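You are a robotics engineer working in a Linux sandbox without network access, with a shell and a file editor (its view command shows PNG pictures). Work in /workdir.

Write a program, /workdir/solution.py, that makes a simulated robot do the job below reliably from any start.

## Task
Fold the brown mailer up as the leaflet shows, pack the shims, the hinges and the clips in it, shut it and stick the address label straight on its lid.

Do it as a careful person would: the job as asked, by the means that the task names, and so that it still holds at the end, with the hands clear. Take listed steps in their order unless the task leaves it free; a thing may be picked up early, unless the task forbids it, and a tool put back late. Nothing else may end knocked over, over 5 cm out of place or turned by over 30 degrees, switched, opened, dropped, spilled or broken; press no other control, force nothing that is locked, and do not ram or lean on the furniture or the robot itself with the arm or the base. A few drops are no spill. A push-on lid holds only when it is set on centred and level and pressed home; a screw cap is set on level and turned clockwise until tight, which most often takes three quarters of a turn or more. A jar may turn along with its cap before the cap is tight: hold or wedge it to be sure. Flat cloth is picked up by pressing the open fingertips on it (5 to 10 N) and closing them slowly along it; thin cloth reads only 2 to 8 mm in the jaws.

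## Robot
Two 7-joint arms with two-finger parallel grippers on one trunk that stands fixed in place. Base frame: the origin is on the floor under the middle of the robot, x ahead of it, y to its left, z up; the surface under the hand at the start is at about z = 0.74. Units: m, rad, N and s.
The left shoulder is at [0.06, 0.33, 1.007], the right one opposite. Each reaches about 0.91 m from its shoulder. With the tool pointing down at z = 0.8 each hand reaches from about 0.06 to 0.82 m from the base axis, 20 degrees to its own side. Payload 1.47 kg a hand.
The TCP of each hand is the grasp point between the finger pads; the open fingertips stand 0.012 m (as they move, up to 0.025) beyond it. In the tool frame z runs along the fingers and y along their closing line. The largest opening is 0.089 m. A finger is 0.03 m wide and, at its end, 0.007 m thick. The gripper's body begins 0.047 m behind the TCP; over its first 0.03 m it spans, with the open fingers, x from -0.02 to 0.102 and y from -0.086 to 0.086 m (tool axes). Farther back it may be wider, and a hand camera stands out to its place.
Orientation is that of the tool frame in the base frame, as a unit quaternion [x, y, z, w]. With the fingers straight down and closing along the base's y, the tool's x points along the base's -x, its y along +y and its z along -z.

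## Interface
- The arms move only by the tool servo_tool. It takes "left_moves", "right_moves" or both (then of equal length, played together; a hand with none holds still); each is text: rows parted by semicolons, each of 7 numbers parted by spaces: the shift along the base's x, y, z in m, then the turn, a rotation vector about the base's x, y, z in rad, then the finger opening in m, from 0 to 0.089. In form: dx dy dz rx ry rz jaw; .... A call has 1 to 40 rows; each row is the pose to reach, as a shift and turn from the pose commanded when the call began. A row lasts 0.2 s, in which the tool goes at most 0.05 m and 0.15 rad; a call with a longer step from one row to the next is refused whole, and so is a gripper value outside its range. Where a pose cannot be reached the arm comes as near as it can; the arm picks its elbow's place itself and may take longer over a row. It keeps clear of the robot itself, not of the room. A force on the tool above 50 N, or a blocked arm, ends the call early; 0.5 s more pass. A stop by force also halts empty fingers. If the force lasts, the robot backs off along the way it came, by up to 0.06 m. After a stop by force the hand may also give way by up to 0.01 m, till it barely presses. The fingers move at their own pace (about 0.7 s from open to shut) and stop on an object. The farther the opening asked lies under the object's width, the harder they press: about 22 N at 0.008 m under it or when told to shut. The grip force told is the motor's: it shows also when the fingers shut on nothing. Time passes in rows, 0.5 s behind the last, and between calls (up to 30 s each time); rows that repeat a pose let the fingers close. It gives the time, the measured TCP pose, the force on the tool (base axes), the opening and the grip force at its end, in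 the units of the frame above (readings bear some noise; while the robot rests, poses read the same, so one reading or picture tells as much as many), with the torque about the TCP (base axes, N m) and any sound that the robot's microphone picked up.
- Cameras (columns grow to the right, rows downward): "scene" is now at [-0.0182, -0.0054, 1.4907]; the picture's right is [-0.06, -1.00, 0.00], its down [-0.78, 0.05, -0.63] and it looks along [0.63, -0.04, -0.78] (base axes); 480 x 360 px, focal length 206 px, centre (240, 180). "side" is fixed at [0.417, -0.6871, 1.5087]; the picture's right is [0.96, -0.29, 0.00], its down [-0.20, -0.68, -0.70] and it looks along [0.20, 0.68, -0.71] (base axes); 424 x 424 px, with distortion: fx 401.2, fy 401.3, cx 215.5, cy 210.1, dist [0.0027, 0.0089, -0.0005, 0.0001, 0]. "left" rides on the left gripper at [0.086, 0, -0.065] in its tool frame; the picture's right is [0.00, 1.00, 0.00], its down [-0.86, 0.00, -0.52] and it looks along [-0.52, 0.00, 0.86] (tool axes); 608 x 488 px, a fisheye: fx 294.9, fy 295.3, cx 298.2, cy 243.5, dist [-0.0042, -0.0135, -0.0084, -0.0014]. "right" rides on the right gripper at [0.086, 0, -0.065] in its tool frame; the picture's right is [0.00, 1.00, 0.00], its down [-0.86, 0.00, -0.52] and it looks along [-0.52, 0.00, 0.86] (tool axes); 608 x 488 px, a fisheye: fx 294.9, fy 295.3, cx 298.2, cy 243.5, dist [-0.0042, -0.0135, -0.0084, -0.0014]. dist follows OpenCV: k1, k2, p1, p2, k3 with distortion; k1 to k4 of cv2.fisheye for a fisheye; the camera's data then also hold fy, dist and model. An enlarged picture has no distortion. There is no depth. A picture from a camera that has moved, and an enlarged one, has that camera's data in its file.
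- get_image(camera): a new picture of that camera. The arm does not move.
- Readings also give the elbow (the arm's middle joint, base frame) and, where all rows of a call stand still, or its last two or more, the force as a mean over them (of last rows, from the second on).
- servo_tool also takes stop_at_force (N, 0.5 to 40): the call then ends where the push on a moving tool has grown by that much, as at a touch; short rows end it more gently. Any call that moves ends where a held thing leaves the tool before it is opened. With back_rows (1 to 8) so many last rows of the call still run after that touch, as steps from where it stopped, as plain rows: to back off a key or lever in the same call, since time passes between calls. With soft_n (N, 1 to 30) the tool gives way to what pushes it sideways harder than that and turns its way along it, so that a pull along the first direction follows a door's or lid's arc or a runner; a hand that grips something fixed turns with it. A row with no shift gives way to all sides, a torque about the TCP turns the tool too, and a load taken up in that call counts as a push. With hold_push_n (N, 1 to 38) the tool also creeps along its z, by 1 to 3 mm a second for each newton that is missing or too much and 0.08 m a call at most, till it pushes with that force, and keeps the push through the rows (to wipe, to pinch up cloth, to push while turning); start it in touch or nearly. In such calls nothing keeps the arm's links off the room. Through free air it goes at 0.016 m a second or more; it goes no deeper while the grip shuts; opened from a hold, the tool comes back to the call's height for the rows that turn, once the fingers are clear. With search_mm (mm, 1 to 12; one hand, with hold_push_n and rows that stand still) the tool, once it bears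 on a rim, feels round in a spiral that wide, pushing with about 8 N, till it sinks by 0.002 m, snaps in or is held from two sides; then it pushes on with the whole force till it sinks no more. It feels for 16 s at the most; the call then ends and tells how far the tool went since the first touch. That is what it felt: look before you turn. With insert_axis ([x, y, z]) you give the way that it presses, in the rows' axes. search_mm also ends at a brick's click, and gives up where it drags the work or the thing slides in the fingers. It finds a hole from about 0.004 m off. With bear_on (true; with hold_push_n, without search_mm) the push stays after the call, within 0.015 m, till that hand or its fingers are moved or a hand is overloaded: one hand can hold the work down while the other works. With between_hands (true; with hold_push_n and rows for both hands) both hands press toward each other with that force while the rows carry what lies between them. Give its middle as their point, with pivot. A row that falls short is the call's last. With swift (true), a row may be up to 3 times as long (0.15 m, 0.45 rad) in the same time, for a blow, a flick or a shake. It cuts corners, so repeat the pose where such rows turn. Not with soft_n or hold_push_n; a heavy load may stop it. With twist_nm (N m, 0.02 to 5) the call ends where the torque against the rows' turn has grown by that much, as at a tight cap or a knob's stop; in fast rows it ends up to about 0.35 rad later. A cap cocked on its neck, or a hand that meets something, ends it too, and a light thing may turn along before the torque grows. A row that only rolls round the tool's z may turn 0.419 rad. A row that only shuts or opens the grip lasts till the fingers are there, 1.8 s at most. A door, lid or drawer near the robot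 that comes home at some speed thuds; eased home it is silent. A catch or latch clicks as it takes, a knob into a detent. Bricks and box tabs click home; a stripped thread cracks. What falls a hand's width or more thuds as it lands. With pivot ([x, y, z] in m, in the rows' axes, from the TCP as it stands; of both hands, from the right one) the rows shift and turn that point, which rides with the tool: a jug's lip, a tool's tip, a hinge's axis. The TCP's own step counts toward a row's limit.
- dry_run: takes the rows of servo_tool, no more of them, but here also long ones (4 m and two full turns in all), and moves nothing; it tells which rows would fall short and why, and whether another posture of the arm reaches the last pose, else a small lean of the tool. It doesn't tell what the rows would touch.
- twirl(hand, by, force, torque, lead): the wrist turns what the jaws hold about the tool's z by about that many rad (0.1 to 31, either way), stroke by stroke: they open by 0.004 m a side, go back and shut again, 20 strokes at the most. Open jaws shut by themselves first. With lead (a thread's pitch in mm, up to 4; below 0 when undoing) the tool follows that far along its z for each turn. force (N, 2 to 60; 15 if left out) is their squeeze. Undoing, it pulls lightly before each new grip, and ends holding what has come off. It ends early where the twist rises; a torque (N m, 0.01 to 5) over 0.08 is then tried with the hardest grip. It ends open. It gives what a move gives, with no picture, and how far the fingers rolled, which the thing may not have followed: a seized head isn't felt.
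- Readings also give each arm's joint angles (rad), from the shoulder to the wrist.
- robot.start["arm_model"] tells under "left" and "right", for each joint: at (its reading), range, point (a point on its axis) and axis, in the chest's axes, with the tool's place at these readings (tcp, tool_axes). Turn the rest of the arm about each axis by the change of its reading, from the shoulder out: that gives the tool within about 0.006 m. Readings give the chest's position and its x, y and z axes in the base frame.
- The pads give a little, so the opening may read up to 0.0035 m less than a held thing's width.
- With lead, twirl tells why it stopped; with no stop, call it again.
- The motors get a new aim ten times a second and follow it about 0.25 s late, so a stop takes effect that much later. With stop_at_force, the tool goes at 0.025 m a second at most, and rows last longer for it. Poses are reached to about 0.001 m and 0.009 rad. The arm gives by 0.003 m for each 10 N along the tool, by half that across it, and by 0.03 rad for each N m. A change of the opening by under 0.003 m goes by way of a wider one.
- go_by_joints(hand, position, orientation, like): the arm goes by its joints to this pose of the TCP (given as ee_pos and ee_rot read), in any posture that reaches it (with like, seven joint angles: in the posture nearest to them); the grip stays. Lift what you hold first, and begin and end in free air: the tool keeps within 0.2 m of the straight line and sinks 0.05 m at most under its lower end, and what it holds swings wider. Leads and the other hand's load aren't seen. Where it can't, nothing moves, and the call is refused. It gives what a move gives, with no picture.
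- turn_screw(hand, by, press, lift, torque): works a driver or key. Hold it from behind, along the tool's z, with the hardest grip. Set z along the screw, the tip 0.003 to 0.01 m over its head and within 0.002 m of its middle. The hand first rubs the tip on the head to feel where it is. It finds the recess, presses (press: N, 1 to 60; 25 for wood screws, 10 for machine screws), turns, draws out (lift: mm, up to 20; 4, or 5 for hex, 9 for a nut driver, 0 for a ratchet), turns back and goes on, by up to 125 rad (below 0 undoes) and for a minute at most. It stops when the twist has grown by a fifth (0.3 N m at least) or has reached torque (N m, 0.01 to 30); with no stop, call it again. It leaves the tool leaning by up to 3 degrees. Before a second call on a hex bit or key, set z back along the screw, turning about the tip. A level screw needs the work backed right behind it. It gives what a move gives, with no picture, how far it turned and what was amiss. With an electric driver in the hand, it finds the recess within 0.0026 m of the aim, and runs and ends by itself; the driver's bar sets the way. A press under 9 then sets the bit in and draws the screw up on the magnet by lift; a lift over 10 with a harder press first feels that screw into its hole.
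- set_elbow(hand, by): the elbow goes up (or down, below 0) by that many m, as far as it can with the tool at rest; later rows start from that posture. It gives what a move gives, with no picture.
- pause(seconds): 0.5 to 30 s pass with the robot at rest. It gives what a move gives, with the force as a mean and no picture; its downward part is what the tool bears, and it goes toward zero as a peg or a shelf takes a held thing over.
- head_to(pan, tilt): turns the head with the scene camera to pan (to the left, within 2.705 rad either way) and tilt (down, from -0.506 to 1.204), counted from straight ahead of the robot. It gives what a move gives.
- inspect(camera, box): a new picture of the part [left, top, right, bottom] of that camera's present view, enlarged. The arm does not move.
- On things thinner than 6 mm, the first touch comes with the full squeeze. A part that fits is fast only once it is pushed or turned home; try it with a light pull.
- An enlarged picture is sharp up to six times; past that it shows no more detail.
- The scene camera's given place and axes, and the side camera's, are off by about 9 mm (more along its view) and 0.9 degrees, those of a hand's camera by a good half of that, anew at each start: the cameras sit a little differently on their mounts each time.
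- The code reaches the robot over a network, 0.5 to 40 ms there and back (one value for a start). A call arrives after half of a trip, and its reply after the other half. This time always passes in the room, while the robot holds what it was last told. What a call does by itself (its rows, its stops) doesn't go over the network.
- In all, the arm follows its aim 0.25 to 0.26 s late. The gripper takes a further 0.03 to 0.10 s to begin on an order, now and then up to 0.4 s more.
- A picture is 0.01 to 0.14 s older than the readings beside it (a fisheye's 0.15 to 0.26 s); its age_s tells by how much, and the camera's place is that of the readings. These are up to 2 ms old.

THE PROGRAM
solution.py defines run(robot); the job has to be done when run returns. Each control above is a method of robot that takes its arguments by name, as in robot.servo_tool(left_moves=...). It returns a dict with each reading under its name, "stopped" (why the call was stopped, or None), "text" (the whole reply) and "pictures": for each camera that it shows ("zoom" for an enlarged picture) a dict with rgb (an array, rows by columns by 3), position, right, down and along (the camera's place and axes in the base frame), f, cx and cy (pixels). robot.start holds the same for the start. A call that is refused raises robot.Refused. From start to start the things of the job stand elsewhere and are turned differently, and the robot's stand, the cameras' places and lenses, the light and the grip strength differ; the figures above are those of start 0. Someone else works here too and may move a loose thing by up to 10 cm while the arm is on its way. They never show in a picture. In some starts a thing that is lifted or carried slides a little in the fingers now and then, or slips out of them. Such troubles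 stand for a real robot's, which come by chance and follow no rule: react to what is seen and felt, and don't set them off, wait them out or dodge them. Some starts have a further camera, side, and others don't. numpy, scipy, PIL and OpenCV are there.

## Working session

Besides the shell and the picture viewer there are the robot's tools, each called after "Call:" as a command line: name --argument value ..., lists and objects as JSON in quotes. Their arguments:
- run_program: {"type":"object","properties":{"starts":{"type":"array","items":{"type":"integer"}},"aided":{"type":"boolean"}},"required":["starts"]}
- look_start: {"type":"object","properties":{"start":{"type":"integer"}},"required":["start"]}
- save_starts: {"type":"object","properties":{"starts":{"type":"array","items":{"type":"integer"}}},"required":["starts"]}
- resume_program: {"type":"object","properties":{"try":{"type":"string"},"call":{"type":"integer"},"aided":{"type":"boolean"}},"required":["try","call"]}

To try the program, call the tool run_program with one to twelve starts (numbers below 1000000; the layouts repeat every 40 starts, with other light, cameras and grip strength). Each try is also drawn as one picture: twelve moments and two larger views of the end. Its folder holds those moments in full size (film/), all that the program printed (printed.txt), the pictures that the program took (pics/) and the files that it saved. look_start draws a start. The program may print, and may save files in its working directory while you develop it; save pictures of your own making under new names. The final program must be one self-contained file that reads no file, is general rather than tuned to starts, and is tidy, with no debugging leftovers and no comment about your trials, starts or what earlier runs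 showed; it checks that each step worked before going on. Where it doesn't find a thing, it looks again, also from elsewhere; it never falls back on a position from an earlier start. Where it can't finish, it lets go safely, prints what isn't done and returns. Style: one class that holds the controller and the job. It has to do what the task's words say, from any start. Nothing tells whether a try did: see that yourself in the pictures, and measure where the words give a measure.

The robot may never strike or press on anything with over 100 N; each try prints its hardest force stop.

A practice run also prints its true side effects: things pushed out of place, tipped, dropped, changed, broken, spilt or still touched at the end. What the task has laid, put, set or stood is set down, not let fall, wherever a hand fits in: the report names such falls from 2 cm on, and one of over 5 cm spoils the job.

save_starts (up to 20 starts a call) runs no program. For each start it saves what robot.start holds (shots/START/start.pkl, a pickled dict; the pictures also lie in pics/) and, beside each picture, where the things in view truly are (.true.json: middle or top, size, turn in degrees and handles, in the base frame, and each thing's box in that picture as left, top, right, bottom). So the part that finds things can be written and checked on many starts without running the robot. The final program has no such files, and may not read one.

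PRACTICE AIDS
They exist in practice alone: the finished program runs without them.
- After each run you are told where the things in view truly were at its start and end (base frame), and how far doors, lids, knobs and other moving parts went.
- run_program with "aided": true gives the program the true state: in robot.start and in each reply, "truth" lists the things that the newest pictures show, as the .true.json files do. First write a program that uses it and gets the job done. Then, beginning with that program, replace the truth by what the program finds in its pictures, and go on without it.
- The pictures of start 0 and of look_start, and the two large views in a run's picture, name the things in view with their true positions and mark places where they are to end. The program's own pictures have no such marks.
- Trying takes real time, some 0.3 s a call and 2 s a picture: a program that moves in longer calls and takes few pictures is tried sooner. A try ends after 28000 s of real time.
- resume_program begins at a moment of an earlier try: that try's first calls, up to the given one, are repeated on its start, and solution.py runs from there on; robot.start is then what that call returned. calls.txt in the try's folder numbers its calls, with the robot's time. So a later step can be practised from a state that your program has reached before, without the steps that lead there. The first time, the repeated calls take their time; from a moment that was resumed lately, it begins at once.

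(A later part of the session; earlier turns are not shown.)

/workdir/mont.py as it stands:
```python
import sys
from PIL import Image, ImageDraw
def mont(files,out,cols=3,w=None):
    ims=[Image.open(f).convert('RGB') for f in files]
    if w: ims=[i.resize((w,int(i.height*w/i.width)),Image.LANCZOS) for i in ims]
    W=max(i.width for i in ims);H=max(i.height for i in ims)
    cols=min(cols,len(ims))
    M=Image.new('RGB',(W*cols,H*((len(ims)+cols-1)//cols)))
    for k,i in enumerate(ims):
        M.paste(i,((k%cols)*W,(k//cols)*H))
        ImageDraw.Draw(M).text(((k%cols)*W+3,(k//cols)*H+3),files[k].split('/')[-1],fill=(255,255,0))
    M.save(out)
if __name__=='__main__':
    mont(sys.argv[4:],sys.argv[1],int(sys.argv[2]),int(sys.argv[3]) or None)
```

```bash
cd /workdir && cat dev.py e4.py final.py res.py lg.sh; ls
```

```text
class Counted:
    def __init__(s, robot): s.r = robot; s.n = 0; s.start = robot.start; s.Refused = robot.Refused
    def __getattr__(s, k):
        def f(**a):
            s.n += 1
            return getattr(s.r, k)(**a)
        return f


class Dev(Job):
    cams = {}
    def __init__(s, robot):
        Job.__init__(s, Counted(robot)); s.states = {}
    def mark(s, name):
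        s.log('## %s call %d' % (name, s.robot.n))
        s.states[name] = dict(n=s.robot.n, clock=s.last['clock'], **{k: __import__('copy').deepcopy(getattr(s, k)) for k in ('at', 'jaw', 'cmd', 'offset', 'pressing', 'todo', 'place')})
    def dump(s):
        import pickle
        view = {k: v for k, v in s.view.items() if k not in ('hue', 'white', 'lit', 'rgb', *SIZE)}
        pickle.dump(dict(mount=s.mount, grey=s.grey, kept=s.kept, states=s.states, view=view, table=s.table, leaflet=s.leaflet), open('kept.pkl', 'wb'))
    def restore(s, blobs):
        import pickle, zlib, base64
        all = [pickle.loads(zlib.decompress(base64.b64decode(b))) for b in blobs]
        d = min(all, key=lambda d: sum(np.linalg.norm(d['cmd'][h][0] - s.pose(h)[0]) for h in NAME))
        s.robot.n = d.pop('n'); d.pop('clock')
        s.__dict__.update(d); s.frame(s.place); s.view['rgb'] = np.zeros((360, 480, 3))
    def log(s, *a):
        with open('log.txt', 'a') as f: print(*a, file=f)
    def seen(s, thing, place, share):
        n = dict(blank='brown mailer', strips='brown mailer', tray='brown mailer', box='brown mailer', label='address label').get(thing, thing)
        try: t = s.true_place(n); e = '%s err %.1f %.1f %.1f' % (t.round().astype(int).tolist(), *(place - t)[:2], wrap(place[2] - t[2], -90, 180))
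        except KeyError: e = str(place.round(1).tolist())
        s.log('   see', thing, '%.2f' % share, e)
    kept = []
    def look(s, *a):
        p = Job.look(s, *a)
        if 'mailer' in s.at:
            s.kept.append(dict({k: v for k, v in p.items() if k not in ('hue', 'white', 'lit')}, truth=s.last.get('truth'), at=dict(s.at), t=s.last['clock']))
        return p
    def heard(s, why, short):
        snd = [l for l in s.last['text'].split('\n') if l.strip() and not l.startswith(('stop', 'clock','left_','right_','chest','head pan','left joints','right joints','truth'))]
        if snd or why or short: s.log('   !', [x[:60] for x in snd], why[:70], short[60:220])
    stepping = False
    only = ()
    def go(s, moves, **k):
        if s.stepping and len(moves) == 1 and isinstance(list(moves.values())[0], list):
            h = list(moves)[0]
            for w in moves[h]:
                Job.go(s, {h: w}, **k)
                if s.stepping == 2: s.zoom((0,0,50),400)
                Dev.note(s, '  .', h)
        else: return Job.go(s, moves, **k)
    def T(s): return {t['name']: t for t in s.last.get('truth', [])}
    def ang(s):
        out = []
        for n, t in s.T().items():
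            if n == 'brown mailer':
                d = s.axes.T @ (1000*np.array(t['centre']) - s.origin)
                out.append('b(%.0f,%.0f y%.0f t%s)' % (*d[:2], wrap(t['yaw'] - s.place[2]), t['tilt']))
            elif 'mailer' in n and abs(t.get('now', 0)) > 2.5 and not (s.only and abs(t['now'] - 90) < 2.5 and 'lid' not in n and 'tuck' not in n):
                out.append(''.join(w[:2] if w in ('inner', 'outer', 'top', 'wing', 'lid', 'tuck') else w[0].upper() for w in n.split()[2:] if w != 'wall') + '=%.0f' % t['now'])
        t = s.T().get('address label')
        if t and s.todo == ['label']: out = out[:1] + ['label', str(np.round(s.axes.T @ (1000*np.array(t['centre']) - s.origin)).astype(int).tolist()), 'y%.0f t%s' % (wrap(t['yaw'] - s.place[2]), t['tilt'])]
        return ' '.join(out)
    def note(s, t, h=None):
        x = '' if h is None else '%s %s F%s J%s' % (NAME[h][0], ' '.join('%.0f' % v if i > 2 else '%.1f' % v for i, v in enumerate(s.tip(h)[:6])), np.round(s.force(h)).astype(int).tolist(), np.round(s.last[NAME[h] + '_joint angles'][4:], 1).tolist())
        x = x.replace(', ', ',')
        s.log('%s t%.0f' % (t, s.last['clock']), x, s.ang())
    def zoom(s, pt, size, cam='side'):
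        if cam not in s.cams: s.cams[cam] = s.robot.start['pictures'].get(cam) or s.robot.get_image(camera=cam)['pictures'][cam]
        d = s.cams[cam]
        q = np.array([d['right'], d['down'], d['along']]) @ (s.point(*pt) / 1000 - np.array(d['position']))
        x, y = d['f']*q[0]/q[2] + d['cx'], d['f']*q[1]/q[2] + d['cy']; w = d['f']*size/2000/q[2]
        s.last = {**s.last, 'truth': s.robot.inspect(camera=cam, box=np.clip([x-w, y-w, x+w, y+w], 0, list(d['rgb'].shape[1::-1])*2).astype(int).tolist()).get('truth', [])}
    def guarded(s, *steps):
        import traceback
        try:
            for f in steps: f()
        except Exception as e:
            s.log([f'{f.name}:{f.lineno}' for f in traceback.extract_tb(e.__traceback__)], repr(e)[:250]); s.note('FAIL', L); s.note('FAIL', R); print('FAIL', s.todo, str(e)[:100])
        s.dump()
    def true_frame(s):
        T = s.T(); m = T['brown mailer']; c = 1000*np.array(m['centre'][:2]); a = m['yaw']
        K = {'inner wall': 212.5, 'wall top': 173.8, 'outer wall': 134.4}; A = [(0, 0)]; B = [c]
        for h in NAME:
            for k, u in K.items():
                t = T.get('brown mailer %s %s' % (NAME[h], k))
                if t and t['centre'][2] < 0.7435: A.append((h*u, 0)); B.append(1000*np.array(t['centre'][:2]))
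        A = np.array(A, float); B = np.array(B)
        if len(A) > 3:
            a0, b0 = A - A.mean(0), B - B.mean(0)
            a = np.degrees(np.arctan2((a0[:, 0]*b0[:, 1] - a0[:, 1]*b0[:, 0]).sum(), (a0*b0).sum()))
            c = B.mean(0) - turned(z=a)[:2, :2] @ A.mean(0)
        s.frame((*c, a))
    def true_place(s, n):
        t = s.T()[n]; return np.array([1000*t['centre'][0], 1000*t['centre'][1], t['yaw']])


def marked(name):
    def f(s, *a):
        s.mark(name + ''.join(NAME[x][0] if x in (L, R) and x is not True else '' for x in a if isinstance(x, int)))
        return getattr(Job, name)(s, *a)
    setattr(Dev, name, f)
for name in ('fold_walls', 'raise_back', 'fold_back_ear', 'raise_front', 'fold_front_ear', 'fold_sides', 'raise_side', 'fold_lid', 'crease_tuck', 'pack', 'close', 'stick_label'): marked(name)


def run(robot):
    s = Dev(robot); s.only = 1
    s.guarded(s.work)
"""Builds the tidy solution.py"""
import re
HEAD = '''"""Fold the mailer, pack the shims, hinges and clips in it, shut it and stick the address label on its lid.

Lengths are in mm and angles in degrees. The hands are led by waypoints in the frame of the thing that they work on:
u runs outward on the hand's own side, v away from the robot and z up from the table. A waypoint also holds the
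hand's turn a, its leans lu and lv, its opening w, and the point (ox, oy) of the fingertips that is led.
A key with a leading d is a step from the waypoint before.
"""
'''
text = HEAD + ''.join(open(f).read() for f in ('ctl.py', 'see.py', 'move.py', 'fold.py', 'rest.py'))
text = ''.join(l for l in text.splitlines(True) if not re.match(r'\s*self\.(note|seen|heard)\(', l))
text = re.sub(r'\n{3,}(?=    )', '\n\n', text)
text = re.sub(r'(?<=[^\n])\n(    # -----)', r'\n\n\1', text)
open('solution.py', 'w').write(text.rstrip() + '\n\n\ndef run(robot):\n    Job(robot).run()\n')
"""res.py driver.py STAGE RUN... : build solution.py with the states of these runs at that stage embedded"""
import sys, pickle, zlib, base64, subprocess
drv, stage, runs = sys.argv[1], sys.argv[2], sys.argv[3:]
blobs = []
for r in runs:
    k = pickle.load(open('runs/%s/kept.pkl' % r, 'rb'))
    d = dict(k['states'][stage], **{x: k[x] for x in ('mount', 'grey', 'view', 'table', 'leaflet')})
    print(r, 'call', d['n'], 'clock', d['clock'])
    blobs.append(base64.b64encode(zlib.compress(pickle.dumps(d))).decode())
subprocess.run(['./build.sh', drv])
open('solution.py', 'a').write('\nBLOBS = %r\n' % blobs)
#!/bin/bash
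# lg.sh RUN [n] [grep]: tail of the logs of a run
for d in runs/$1*; do echo "== $d"; grep -E "${3:-.}" $d/log.txt | tail -${2:-12} | cut -c1-${W:-190}; done
build.sh
card.py
coll.py
ctl.py
data
dev.py
e1.py
e2.py
e3.py
e4.py
e5.py
ed.py
final.py
fold.py
ik.py
last.sh
lay.py
lg.sh
lib.py
lib_old.py
mont.py
move.py
pics
res.py
rest.py
runs
see.py
shots
solution.py
start0
steps.py
tmp
vis.py
```

```bash
cd /workdir && for s in 41 43; do echo == $s; awk '/## crease_tuck/,/## pack/' runs/083_start$s/log.txt | cut -c1-170; awk '/## close/,/## stick/' runs/083_start$s/log.txt | cut -c1-170; done; tail -5 runs/083_start41/log.txt | cut -c1-200; ls runs | tail -24; echo; for d in runs/082*; do echo $d; awk '/## close/,/## stick/' $d/log.txt | grep -E "pressed|shut t|ajar|down" | cut -c1-150; done
```

```text
== 41
## crease_tuckl call 313
tuck w2.8 t454 l 25.1 54.8 223.4 -90 0 -0 F[-2,0,0] J[-0.6,1.4,-0.7] b(-0,-2 y0 t0) Rto=86 Rin=94 Rliwi=89
bent t458 l 25.9 129.0 83.4 -89 1 60 F[-1,4,1] J[-2.3,1.1,0.6] b(-0,-4 y0 t0) Rto=86 li=-89 tuF=156 Rin=94 Lliwi=88 B=84
eased t460 l 24.8 119.3 170.1 -90 -0 35 F[1,0,2] J[-1.5,1.0,-0.1] b(-0,-3 y0 t0) Rto=86 tuF=90 Rin=94 li=-52 Lliwi=88 Rliwi=89
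tuck rest t461  b(-0,-2 y0 t0) Rto=86 Rin=94 tuF=80 Rliwi=89 Lliwi=88 li=-46
   see tray 1.00 [498, -6, -91] err 1.6 0.1 0.1
DONE fold t468  b(0,-2 y-0 t0) Lliwi=88 Rto=85 Rliwi=88 Rin=95
## pack call 323
## close call 362
   see tray 1.00 [498, -6, -91] err 1.7 0.1 0.1
behind t532 r 23.7 167.8 114.5 0 -15 -0 F[1,0,0] J[0.7,1.2,0.1] b(0,0 y-0 t0) tuF=80 li=-46 Rliwi=88 Rin=95
15 t535 r 23.6 34.2 151.5 0 -15 0 F[1,0,0] J[0.5,1.0,0.2] b(0,0 y-0 t0) li=21 tuF=80 Rliwi=88 Rin=95
creased t538 r 24.3 -14.0 131.8 0 -15 -0 F[0,1,1] J[0.5,0.8,0.2] b(0,0 y-0 t0) li=51 tuF=80 Rliwi=88 Rto=85 Lliwi=88
back t539 r 24.5 -3.5 141.5 0 -15 -0 F[-1,0,1] J[0.5,0.9,0.2] b(0,0 y-0 t0) li=42 tuF=80 Rliwi=88 Rto=85
bent t543 l 3.7 -34.5 108.0 -90 -15 55 F[-1,-2,2] J[-2.2,0.8,1.1] b(0,0 y-0 t0) tuF=122 li=45 Rliwi=88 Lliwi=88 Rto=85
tuck in t545 l 3.5 -46.8 89.9 -90 -15 55 F[0,-1,-1] J[-2.2,0.9,1.1] b(0,0 y-0 t0) tuF=115 li=66 Rliwi=89 Rto=85 Lliwi=89 Rin=95
off t546 r 25.1 -28.4 109.1 0 -15 -0 F[0,0,1] J[0.5,0.8,0.2] b(0,0 y-0 t0) li=67 tuF=106 Rliwi=89 Rto=85 Rin=95
down t547 r 24.5 -32.3 82.2 0 -15 -0 F[-1,0,2] J[0.6,0.7,0.1] b(0,0 y-0 t0) li=85 tuF=95 Rto=85 Rliwi=89 Rin=95
pressed t549 r 24.1 -30.9 72.2 0 -15 0 F[3,-5,14] J[0.6,0.7,0.1] b(0,0 y-0 t0) li=92 Rto=85 tuF=88 Rliwi=89 Rin=95
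shut t551  b(0,0 y-0 t0) li=74 tuF=102 Rto=85 Rliwi=89 Lliwi=89 Rin=95
ajar 0.18 t555  b(0,0 y-0 t0) Rto=85 Rliwi=89 Rin=95 li=74 tuF=102
   see box 1.00 [500, -6, -91] err 1.0 0.2 -0.2
DONE shut t559  b(0,-1 y0 t0) label [490, 7, 75] y0 t0
## stick_label call 382
== 43
## crease_tuckl call 271
tuck w3.4 t403 l 25.2 54.3 221.9 -90 -0 -0 F[-1,0,0] J[0.5,1.4,-1.4] b(-1,-2 y0 t0) Rto=81 Rin=99 Rliwi=88
bent t407 l 27.3 128.6 84.8 -89 1 61 F[0,5,2] J[0.8,-0.5,-1.3] b(-1,-6 y1 t0) Rto=81 li=-88 tuF=156 Rin=99 Lliwi=88 B=84
eased t409 l 25.6 119.0 170.4 -90 -0 36 F[2,2,2] J[0.7,0.4,-1.4] b(-0,-4 y0 t0) Rto=81 tuF=90 Rin=99 li=-50 Lliwi=88 Rliwi=88
tuck rest t410  b(-1,-3 y0 t0) Rto=81 Rin=99 tuF=79 Rliwi=88 Lliwi=88 li=-45
   see tray 1.00 [516, 44, -86] err 2.8 0.4 0.0
DONE fold t420  b(0,-3 y-0 t0) Lliwi=88 Rto=81 Rliwi=88 Rin=99
## pack call 281
## close call 339
   see tray 1.00 [517, 44, -86] err 2.1 0.3 -0.1
behind t511 l 24.4 166.1 110.6 -0 -15 0 F[-1,0,0] J[0.8,1.2,0.0] b(0,-1 y0 t0) tuF=79 li=-45 Rin=99 Lliwi=88 Rto=81
15 t515 l 24.8 34.9 153.3 -0 -15 0 F[1,2,0] J[0.6,1.0,0.1] b(0,-1 y0 t0) li=21 tuF=79 Lliwi=88 Rin=99 Rto=81
creased t517 l 25.0 -14.2 133.1 -0 -15 0 F[0,1,1] J[0.6,0.9,0.1] b(0,-1 y0 t0) li=49 tuF=79 Lliwi=88 Rin=99 Rliwi=88
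back t518 l 24.6 -3.4 140.8 -0 -15 0 F[0,0,1] J[0.6,0.9,0.1] b(0,-1 y0 t0) li=41 tuF=79 Lliwi=88 Rin=99 Rto=81
bent t523 r 5.2 -36.3 107.0 -90 -15 55 F[-1,-1,0] J[-2.2,0.7,1.1] b(0,-1 y0 t0) tuF=122 li=43 Lliwi=88 Rliwi=88 Rto=81 Rin=99
tuck in t524 r 5.1 -47.3 87.8 -90 -15 55 F[0,-2,-2] J[-2.3,0.7,1.2] b(0,-1 y0 t0) tuF=116 li=66 Lliwi=89 Rliwi=89 Rto=81
off t526 l 25.6 -27.2 109.1 -0 -15 0 F[0,1,1] J[0.6,0.8,0.1] b(0,-1 y0 t0) li=67 tuF=106 Lliwi=89
down t527 l 24.1 -32.7 81.8 -0 -15 -0 F[-1,-1,2] J[0.7,0.7,0.0] b(0,-1 y0 t0) li=85 tuF=95 Lliwi=89
pressed t529 l 25.3 -32.1 72.2 -0 -15 0 F[2,-4,12] J[0.7,0.7,-0.0] b(0,-1 y0 t0) li=92 tuF=88 Lliwi=89
shut t531  b(0,-1 y0 t0) li=75 tuF=102 Lliwi=89 Rto=81 Rliwi=89
ajar 0.14 t534  b(0,-1 y0 t0) Lliwi=89 li=75 tuF=102
   see box 1.00 [518, 44, -86] err 2.3 0.6 0.3
DONE shut t538  b(0,-2 y-0 t0) label [397, -57, 75] y-35 t0
## stick_label call 359
tack t584 l 11.1 4.3 75.3 0 -25 0 F[5,-4,12] J[-0.6,0.6,0.8] b(0,-2 y1 t0) label [24, 1, 84] y1 t12
out t588 r 71.7 -47.4 97.9 45 -42 43 F[-1,0,0] J[2.7,0.6,-1.4] b(0,-2 y1 t0) label [25, 1, 74] y0 t3
   see label 1.00 [505, -33, -90] err -1.5 1.5 -0.9
label True [ 2.8 -5.8  0.3] t625  b(3,0 y1 t0) label [27, 5, 78] y1 t3
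DONE label t627  b(3,0 y1 t0) Lliwi=89 Rto=85 Rliwi=89 Rin=95
081_start16
081_start22
081_start31
081_start5
082_start41
082_start42
082_start43
082_start44
082_start46
082_start47
082_start53
082_start57
082_start73
082_start75
083_start41
083_start43
083_start44
083_start46
083_start47
083_start49
083_start52
083_start57
083_start75
083_start78

runs/082_start41
down t548 r 27.9 -21.8 85.8 -0 -16 -0 F[-1,0,8] J[0.6,0.7,0.1] b(-7,-44 y-16 t0) li=64 Rliwi=89 tuF=70 Rto=82 Rin=97
pressed t550 r 27.5 -24.1 76.1 -0 -16 -1 F[2,-7,20] J[0.7,0.7,0.0] b(-7,-44 y-16 t0) li=85 Rto=82 Rliwi=89 Rin=97 tuF=60
shut t552  b(-7,-44 y-16 t0) tuF=60 li=46 Rliwi=89 Lliwi=89 Rto=82
ajar 0.73 t556  b(-7,-44 y-16 t0) Rliwi=89 Rto=82 Rin=97 li=46 tuF=60 Lliwi=89
down t579 r 30.6 -23.1 82.3 0 -15 0 F[-2,2,2] J[0.6,0.5,0.5] b(4,18 y-4 t0) li=85 Rto=82 tuF=64 Rliwi=89 Rin=97
pressed t581 r 28.1 -22.0 77.4 -0 -16 -0 F[6,-4,26] J[0.6,0.5,0.4] b(1,20 y-4 t0) li=87 Rto=82 Rliwi=89 tuF=35 Rin=97
shut t584  b(1,20 y-4 t0) tuF=54 li=51 Rliwi=89 Rto=82 Lliwi=89 Rin=97
ajar 1.00 t588  b(1,20 y-4 t0) Rliwi=89 Rto=82 Rin=97 tuF=54 li=51
down t613 r 31.0 -24.2 81.3 0 -15 0 F[1,2,3] J[-0.4,0.5,1.2] b(4,20 y-5 t0) li=85 Rto=82 tuF=62 Rliwi=89 Rin=97
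pressed t614 r 28.6 -23.8 77.3 0 -15 -0 F[11,-4,29] J[-0.4,0.5,1.2] b(2,21 y-5 t0) li=87 Rto=82 tuF=32 Rliwi=89 Rin=97
shut t616  b(2,21 y-5 t0) tuF=54 li=53 Rliwi=89 Rto=82 Lliwi=89 Rin=97
ajar 1.00 t620  b(2,21 y-5 t0) Rliwi=89 Rto=82 Rin=97 tuF=54 li=53
runs/082_start42
down t491 r 29.1 -23.4 83.4 0 -15 -0 F[0,2,4] J[0.4,0.6,0.3] b(-2,-27 y-13 t0) li=78 Rto=84 Rliwi=92 Rin=96 tuF=71
pressed t493 r 28.9 -24.2 76.9 -0 -15 -0 F[4,-5,21] J[0.4,0.6,0.2] b(-2,-27 y-13 t0) li=86 Rto=84 Rliwi=92 Rin=96 tuF=48
shut t495  b(-2,-27 y-13 t0) tuF=56 li=47 Rliwi=92 Rto=84 Lliwi=89 Rin=96
ajar 0.91 t500  b(-2,-27 y-13 t0) Rliwi=92 Rto=84 Rin=96 li=47 tuF=56 Lliwi=89
down t525 r 30.4 -23.1 83.1 -0 -15 0 F[1,2,3] J[0.4,0.5,0.6] b(3,18 y-4 t0) li=84 Rto=84 Rliwi=92 tuF=60 Rin=96
pressed t527 r 30.1 -23.7 78.0 -0 -15 -0 F[9,-3,22] J[0.4,0.5,0.5] b(2,18 y-4 t0) li=87 Rto=84 Rliwi=92 tuF=29 Rin=96
shut t529  b(2,18 y-4 t0) tuF=54 li=51 Rliwi=92 Rto=84 Lliwi=89 Rin=96
ajar 1.00 t534  b(2,18 y-4 t0) Rliwi=92 Rto=84 Rin=96 tuF=54 li=51
down t561 r 30.4 -22.9 81.6 -0 -15 0 F[1,1,4] J[0.4,0.5,0.5] b(3,21 y-5 t0) li=85 Rto=84 tuF=57 Rliwi=92 Rin=96
pressed t562 r 29.8 -23.2 77.7 -0 -15 -0 F[10,-3,23] J[0.5,0.5,0.5] b(2,21 y-5 t0) li=87 Rto=84 Rliwi=92 tuF=30 Rin=96
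shut t564  b(2,21 y-5 t0) tuF=54 li=53 Rliwi=92 Rto=84 Lliwi=89 Rin=96
runs/082_start43
runs/082_start44
runs/082_start46
runs/082_start47
runs/082_start53
down t517 r 27.6 -23.7 83.4 0 -16 0 F[-3,3,4] J[0.6,0.7,0.1] b(-0,-28 y-14 t0) li=78 Rto=87 Rliwi=89 Rin=93 tuF=71
pressed t519 r 27.9 -24.4 77.0 -0 -16 -1 F[2,-6,21] J[0.6,0.7,0.1] b(-0,-28 y-14 t0) li=86 Rto=87 Rliwi=89 Rin=93 tuF=54
shut t521  b(-0,-28 y-14 t0) tuF=56 li=47 Rliwi=89 Rto=87 Lliwi=89 Rin=93
ajar 0.91 t525  b(-0,-28 y-14 t0) Rliwi=89 Rto=87 Rin=93 li=47 tuF=56 Lliwi=89
down t547 r 29.3 -23.7 82.1 0 -15 0 F[0,2,3] J[0.6,0.6,0.4] b(3,19 y-3 t0) li=85 Rto=87 tuF=64 Rliwi=89 Rin=93
pressed t549 r 29.3 -23.8 77.3 -0 -15 -1 F[9,-7,28] J[0.6,0.6,0.4] b(3,19 y-3 t0) li=87 Rto=87 tuF=35 Rliwi=89 Rin=93
shut t551  b(3,19 y-3 t0) tuF=56 li=51 Rliwi=89 Rto=87 Lliwi=89 Rin=93
ajar 1.00 t555  b(3,19 y-3 t0) Rliwi=89 Rto=87 Rin=93 tuF=56 li=51
down t578 r 30.0 -22.8 82.1 0 -15 -0 F[-2,1,3] J[0.7,0.6,0.3] b(4,21 y-5 t0) li=85 Rto=87 tuF=65 Rliwi=89 Rin=93
pressed t580 r 28.3 -21.8 77.7 0 -16 -0 F[5,-4,24] J[0.8,0.6,0.3] b(3,22 y-5 t0) li=87 Rto=87 tuF=37 Rliwi=89 Rin=93
shut t582  b(3,22 y-5 t0) tuF=56 li=53 Rliwi=89 Rto=87 Lliwi=89 Rin=93
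ajar 1.00 t587  b(3,22 y-5 t0) Rliwi=89 Rto=87 Rin=93 tuF=56 li=53
runs/082_start57
down t505 l 28.4 -25.1 83.5 -0 -15 -0 F[-1,2,3] J[-0.2,0.6,0.6] b(-4,-14 y13 t0) li=81 Lliwi=89 tuF=96 F=86
pressed t507 l 28.3 -24.3 73.4 -0 -15 0 F[4,-5,17] J[-0.2,0.6,0.6] b(-3,-15 y13 t0) li=92 Lliwi=89 tuF=87 F=86
shut t509  b(-3,-15 y13 t0) li=92 F=86 tuF=87 Lliwi=89 Rto=82
ajar 0.00 t514  b(-3,-15 y13 t0) Lliwi=89 li=92 tuF=87 F=86
DONE shut t518  b(-1,-3 y0 t0) label [383, -145, 75] y-21 t0
runs/082_start73
down t501 r 27.4 -24.3 86.2 0 -16 0 F[-1,1,8] J[0.7,0.8,0.0] b(-4,-47 y-14 t0) li=64 tuF=73 Rliwi=92 Rto=85 Rin=95
pressed t503 r 27.4 -25.5 76.6 -0 -16 -0 F[2,-7,18] J[0.8,0.8,-0.0] b(-4,-47 y-14 t0) li=85 Rto=85 Rliwi=92 Rin=95 tuF=61
shut t505  b(-4,-47 y-14 t0) tuF=61 li=45 Lliwi=89 Rliwi=92 Rto=85
ajar 0.59 t509  b(-4,-47 y-14 t0) Rliwi=92 Rto=85 Rin=95 li=45 tuF=61 Lliwi=89
down t533 r 28.5 -23.0 82.1 0 -15 -0 F[2,1,4] J[0.7,0.7,0.2] b(9,14 y-13 t0) li=84 Rto=85 Rliwi=92 tuF=65 Rin=95
pressed t535 r 28.3 -23.3 77.4 0 -16 -1 F[8,-7,27] J[0.7,0.7,0.1] b(9,14 y-13 t0) li=87 Rto=85 Rliwi=92 tuF=39 Rin=95
shut t536  b(9,14 y-13 t0) tuF=57 li=51 Rliwi=92 Rto=85 Lliwi=89 Rin=95
ajar 1.00 t540  b(9,14 y-13 t0) Rliwi=92 Rto=85 Rin=95 li=51 tuF=57
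down t564 r 30.6 -23.5 82.4 -0 -15 -0 F[0,2,3] J[-0.4,0.5,1.1] b(3,21 y-5 t0) li=85 Rto=85 tuF=66 Rliwi=92 Rin=95
pressed t566 r 28.3 -23.0 77.5 -0 -16 -0 F[8,-3,26] J[-0.4,0.5,1.2] b(1,22 y-5 t0) li=87 Rto=85 tuF=36 Rliwi=92 Rin=95
shut t568  b(1,22 y-5 t0) tuF=57 li=53 Rliwi=92 Rto=85 Lliwi=89 Rin=95
ajar 1.00 t572  b(1,22 y-5 t0) Rliwi=92 Rto=85 Rin=95 tuF=57 li=53
runs/082_start75
```

```bash
cd /workdir && cat runs/083_start78/log.txt | cut -c1-200; ls runs/083_start78/pics
```

```text
   see blank 0.58 [526, -40, -42] err 22.4 14.3 0.0
   see blank 0.57 [526, -40, -42] err 22.5 14.3 0.0
   see blank 0.58 [526, -40, -42] err 22.3 14.1 0.0
['guarded:1302', 'work:1195', 'settle_in:627', 'find:591'] RuntimeError('I cannot see the blank')
FAIL t19 l 540.4 201.3 297.6 0 0 -0 F[0,0,0] J[-0.4,1.6,-0.4] b(40,526 y48 t0)
FAIL t19 r 539.9 200.2 297.9 -0 0 -0 F[0,0,0] J[-0.2,1.5,-0.8] b(40,526 y48 t0)
000_left.json
000_left.png
000_right.json
000_right.png
000_scene.json
000_scene.png
000_side.json
000_side.png
006_scene.json
006_scene.png
007_zoom.json
007_zoom.png
011_scene.json
011_scene.png
012_zoom.json
012_zoom.png
017_scene.json
017_scene.png
018_zoom.json
018_zoom.png
```

```bash
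cd /workdir && python3 mont.py tmp/m.png 2 640 runs/083_start78/pics/006_scene.png runs/083_start78/pics/007_zoom.png
```

```text
(no output)
```

View /workdir/tmp/m.png

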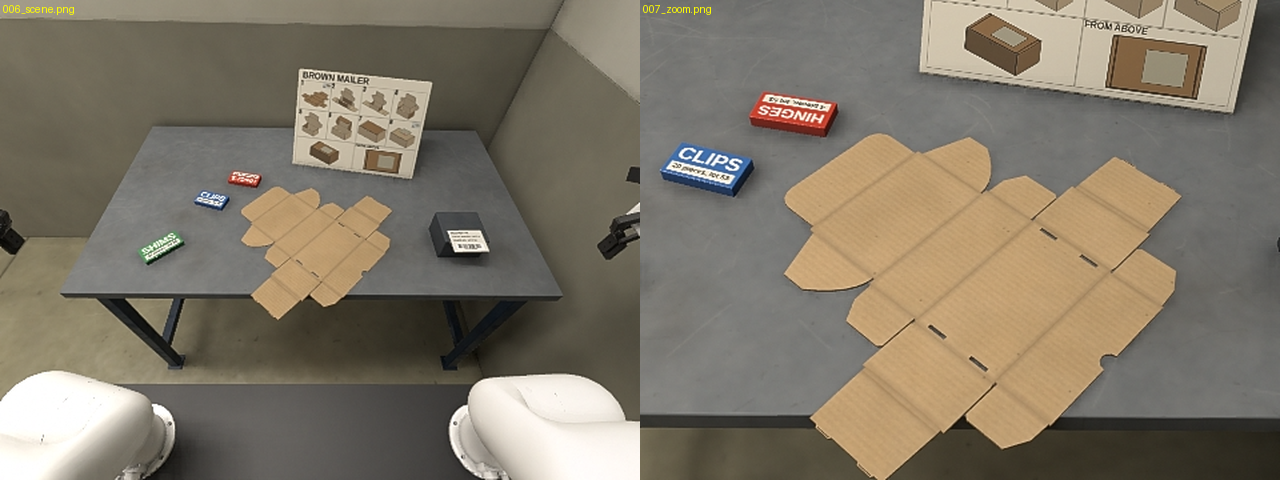

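```bash
cd /workdir; for d in runs/07[5-9]* runs/08[01]*; do [ -f $d/log.txt ] && grep -HE "^shut t|^tuck rest" $d/log.txt | cut -c1-150; done; echo; awk '/## close/,/## stick/' runs/082_start41/log.txt | head -12 | cut -c1-160; ls tmp/p8*; grep -n "157\|lever" tmp/p8*.py | cut -c1-220 | head -20
```

```text
runs/075_start0/log.txt:tuck rest t367  b(-22,6 y-2 t9) RFE=80 Rin=63 tuF=61 Rou=30 Rto=62 RBE=82 Lliwi=89 Rliwi=84 li=-43
runs/075_start0/log.txt:shut t454  b(-14,-70 y-21 t0) li=6 tuF=64 Rliwi=73 Lliwi=88 Lto=80 Rin=66
runs/079_start12/log.txt:tuck rest t481  b(-2,-2 y0 t0) tuF=59 Rliwi=89 B=85 Lliwi=89
runs/079_start12/log.txt:shut t606  b(-16,-67 y-21 t0) li=6 tuF=59 Rliwi=88 Lliwi=88 Rto=87
runs/080_start12/log.txt:tuck rest t475  b(1,-2 y-0 t0) Rin=93 tuF=58 Rliwi=89 B=84 Lliwi=89
runs/080_start12/log.txt:shut t574  b(6,17 y-10 t0) tuF=45 li=49 Rliwi=89 Rto=86 Lliwi=89 Rin=93
runs/080_start12/log.txt:shut t609  b(5,23 y-6 t0) tuF=44 li=52 Rliwi=89 Rto=86 Lliwi=89 Rin=93
runs/080_start12/log.txt:shut t644  b(3,24 y-6 t0) tuF=44 li=53 Rliwi=89 Rto=86 Lliwi=89 Rin=93
runs/080_start16/log.txt:tuck rest t530  b(-1,-3 y1 t0) tuF=58 Rliwi=88 B=85 Lliwi=92
runs/080_start16/log.txt:shut t683  b(6,20 y-5 t0) tuF=26 li=50 Rliwi=89 Lliwi=92 F=88
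runs/080_start16/log.txt:shut t716  b(7,28 y-8 t0) tuF=24 li=53 Rliwi=89 Lliwi=92 F=87
runs/080_start16/log.txt:shut t753  b(1,9 y-3 t0) tuF=23 li=54 Rliwi=89 F=88 Lliwi=92
runs/080_start31/log.txt:tuck rest t452  b(0,-2 y-0 t0) tuF=59 Rliwi=89 B=85 Lliwi=89
runs/080_start37/log.txt:tuck rest t452  b(-1,-2 y0 t0) tuF=58 Rliwi=88 B=84 Lliwi=88
runs/080_start37/log.txt:shut t552  b(6,-4 y-15 t0) tuF=45 li=49 Rliwi=89 Lliwi=88
runs/080_start37/log.txt:shut t587  b(4,23 y-6 t0) tuF=45 li=52 Rliwi=89 Lliwi=88
runs/080_start37/log.txt:shut t622  b(2,23 y-5 t0) tuF=45 li=53 Rliwi=89 Lliwi=89
runs/081_start0/log.txt:tuck rest t416  b(-1,-1 y0 t0) Rto=86 Rin=94 tuF=59 Rliwi=89 B=85 Lliwi=88
runs/081_start0/log.txt:shut t507  b(-1,-31 y-9 t0) tuF=52 li=47 Rliwi=89 Lliwi=89 Rto=86
runs/081_start0/log.txt:shut t542  b(2,22 y-5 t0) tuF=50 li=52 Rliwi=89 Rto=86 Lliwi=89 Rin=94
runs/081_start0/log.txt:shut t575  b(2,21 y-4 t0) tuF=50 li=53 Rliwi=89 Rto=86 Lliwi=89 Rin=94
runs/081_start16/log.txt:tuck rest t499  b(-1,-1 y0 t0) Rto=86 Rin=94 tuF=59 F=84 Rliwi=88 B=84 Lliwi=89
runs/081_start16/log.txt:shut t592  b(1,-25 y-8 t0) li=92 F=84 Rto=85 tuF=88 Rliwi=89 Lliwi=89 Rin=95
runs/081_start22/log.txt:tuck rest t464  b(-3,-1 y-1 t0) Rto=80 Rin=100 tuF=59 F=84 Rliwi=88 B=84 Lliwi=88
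runs/081_start22/log.txt:shut t555  b(-1,-25 y10 t0) li=92 F=83 Lto=85 tuF=87 Rto=78 Lliwi=89 Lin=95 Rliwi=89
runs/081_start31/log.txt:tuck rest t458  b(-1,-1 y0 t0) Rto=85 Rin=96 tuF=60 Rliwi=88 B=86 Lliwi=88
runs/081_start31/log.txt:shut t563  b(-0,-33 y10 t0) tuF=50 li=47 Lliwi=89 Rliwi=88 Rto=84 Rin=95
runs/081_start31/log.txt:shut t595  b(-4,21 y6 t0) tuF=50 li=52 Lliwi=89 Rliwi=88 Rto=84
runs/081_start31/log.txt:shut t629  b(-3,21 y4 t0) tuF=50 li=53 Lliwi=89 Rliwi=89 Rto=84
runs/081_start5/log.txt:tuck rest t393  b(0,-2 y-0 t0) Rin=93 tuF=59 Rliwi=88 B=85 Lliwi=88
runs/081_start5/log.txt:shut t490  b(-1,-30 y-10 t0) tuF=50 li=47 Rliwi=88 Lliwi=88 Rto=87 Lin=87
runs/081_start5/log.txt:shut t522  b(3,22 y-4 t0) tuF=50 li=52 Rliwi=88 Rto=87 Lliwi=88 Rin=92
runs/081_start5/log.txt:shut t553  b(4,23 y-4 t0) tuF=50 li=53 Rliwi=89 Rto=87 Lliwi=89 Rin=92

## close call 363
   see tray 1.00 [493, -8, -90] err 0.9 0.2 -0.1
behind t532 r 28.2 161.1 121.5 0 -15 -0 F[0,0,0] J[0.7,1.2,0.0] b(0,-1 y0 t0) tuF=58 li=-37 Rliwi=89 Rin=97
15 t536 r 29.8 34.5 151.5 0 -15 -0 F[0,1,1] J[0.6,1.0,0.1] b(0,-1 y0 t0) li=22 tuF=58 Rliwi=89 Rto=82
creased t538 r 29.8 -14.8 131.7 0 -15 -0 F[0,2,2] J[0.5,0.8,0.2] b(0,-2 y-1 t0) li=49 tuF=58 Rliwi=89 Rto=82 Lliwi=88
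back t540 r 31.3 28.4 120.1 0 -15 -0 F[0,2,1] J[0.6,0.9,0.1] b(0,-2 y-1 t0) li=27 Rliwi=89 tuF=58 Rto=82
bent t544 l 8.3 -37.6 102.4 -90 -15 55 F[0,-4,-2] J[-2.2,0.5,1.4] b(0,-4 y-2 t0) li=30 tuF=117 Rliwi=89 Lliwi=88 Rto=82
tuck in t546 l 11.3 -48.3 86.4 -90 -15 55 F[4,-2,-4] J[-2.2,0.5,1.4] b(-2,-33 y-12 t0) tuF=137 li=36 Rliwi=89 Lliwi=88 Rto=82
off t547 r 29.9 -13.8 101.5 0 -15 -0 F[1,2,3] J[0.6,0.8,0.1] b(-7,-44 y-16 t0) li=30 Rliwi=88 tuF=70 Rto=82 Rin=97 Lliwi=88
down t548 r 27.9 -21.8 85.8 -0 -16 -0 F[-1,0,8] J[0.6,0.7,0.1] b(-7,-44 y-16 t0) li=64 Rliwi=89 tuF=70 Rto=82 Rin=97
pressed t550 r 27.5 -24.1 76.1 -0 -16 -1 F[2,-7,20] J[0.7,0.7,0.0] b(-7,-44 y-16 t0) li=85 Rto=82 Rliwi=89 Rin=97 tuF=60
shut t552  b(-7,-44 y-16 t0) tuF=60 li=46 Rliwi=89 Lliwi=89 Rto=82
tmp/p82.py
tmp/p83.py
tmp/p83.py:6:""", """        self.go({h: [at(-97 * t, 157 * t) for t in np.linspace(0, 1, 17)[1:]]}, speed=20, turn=5)
tmp/p83.py:8:"""[at(-85 + 35 * t, 120 - 50 * t) for t in np.linspace(0, 1, 7)[1:]]""", """[at(-97 + 42 * t, 157 - 67 * t) for t in np.linspace(0, 1, 8)[1:]]""",
```

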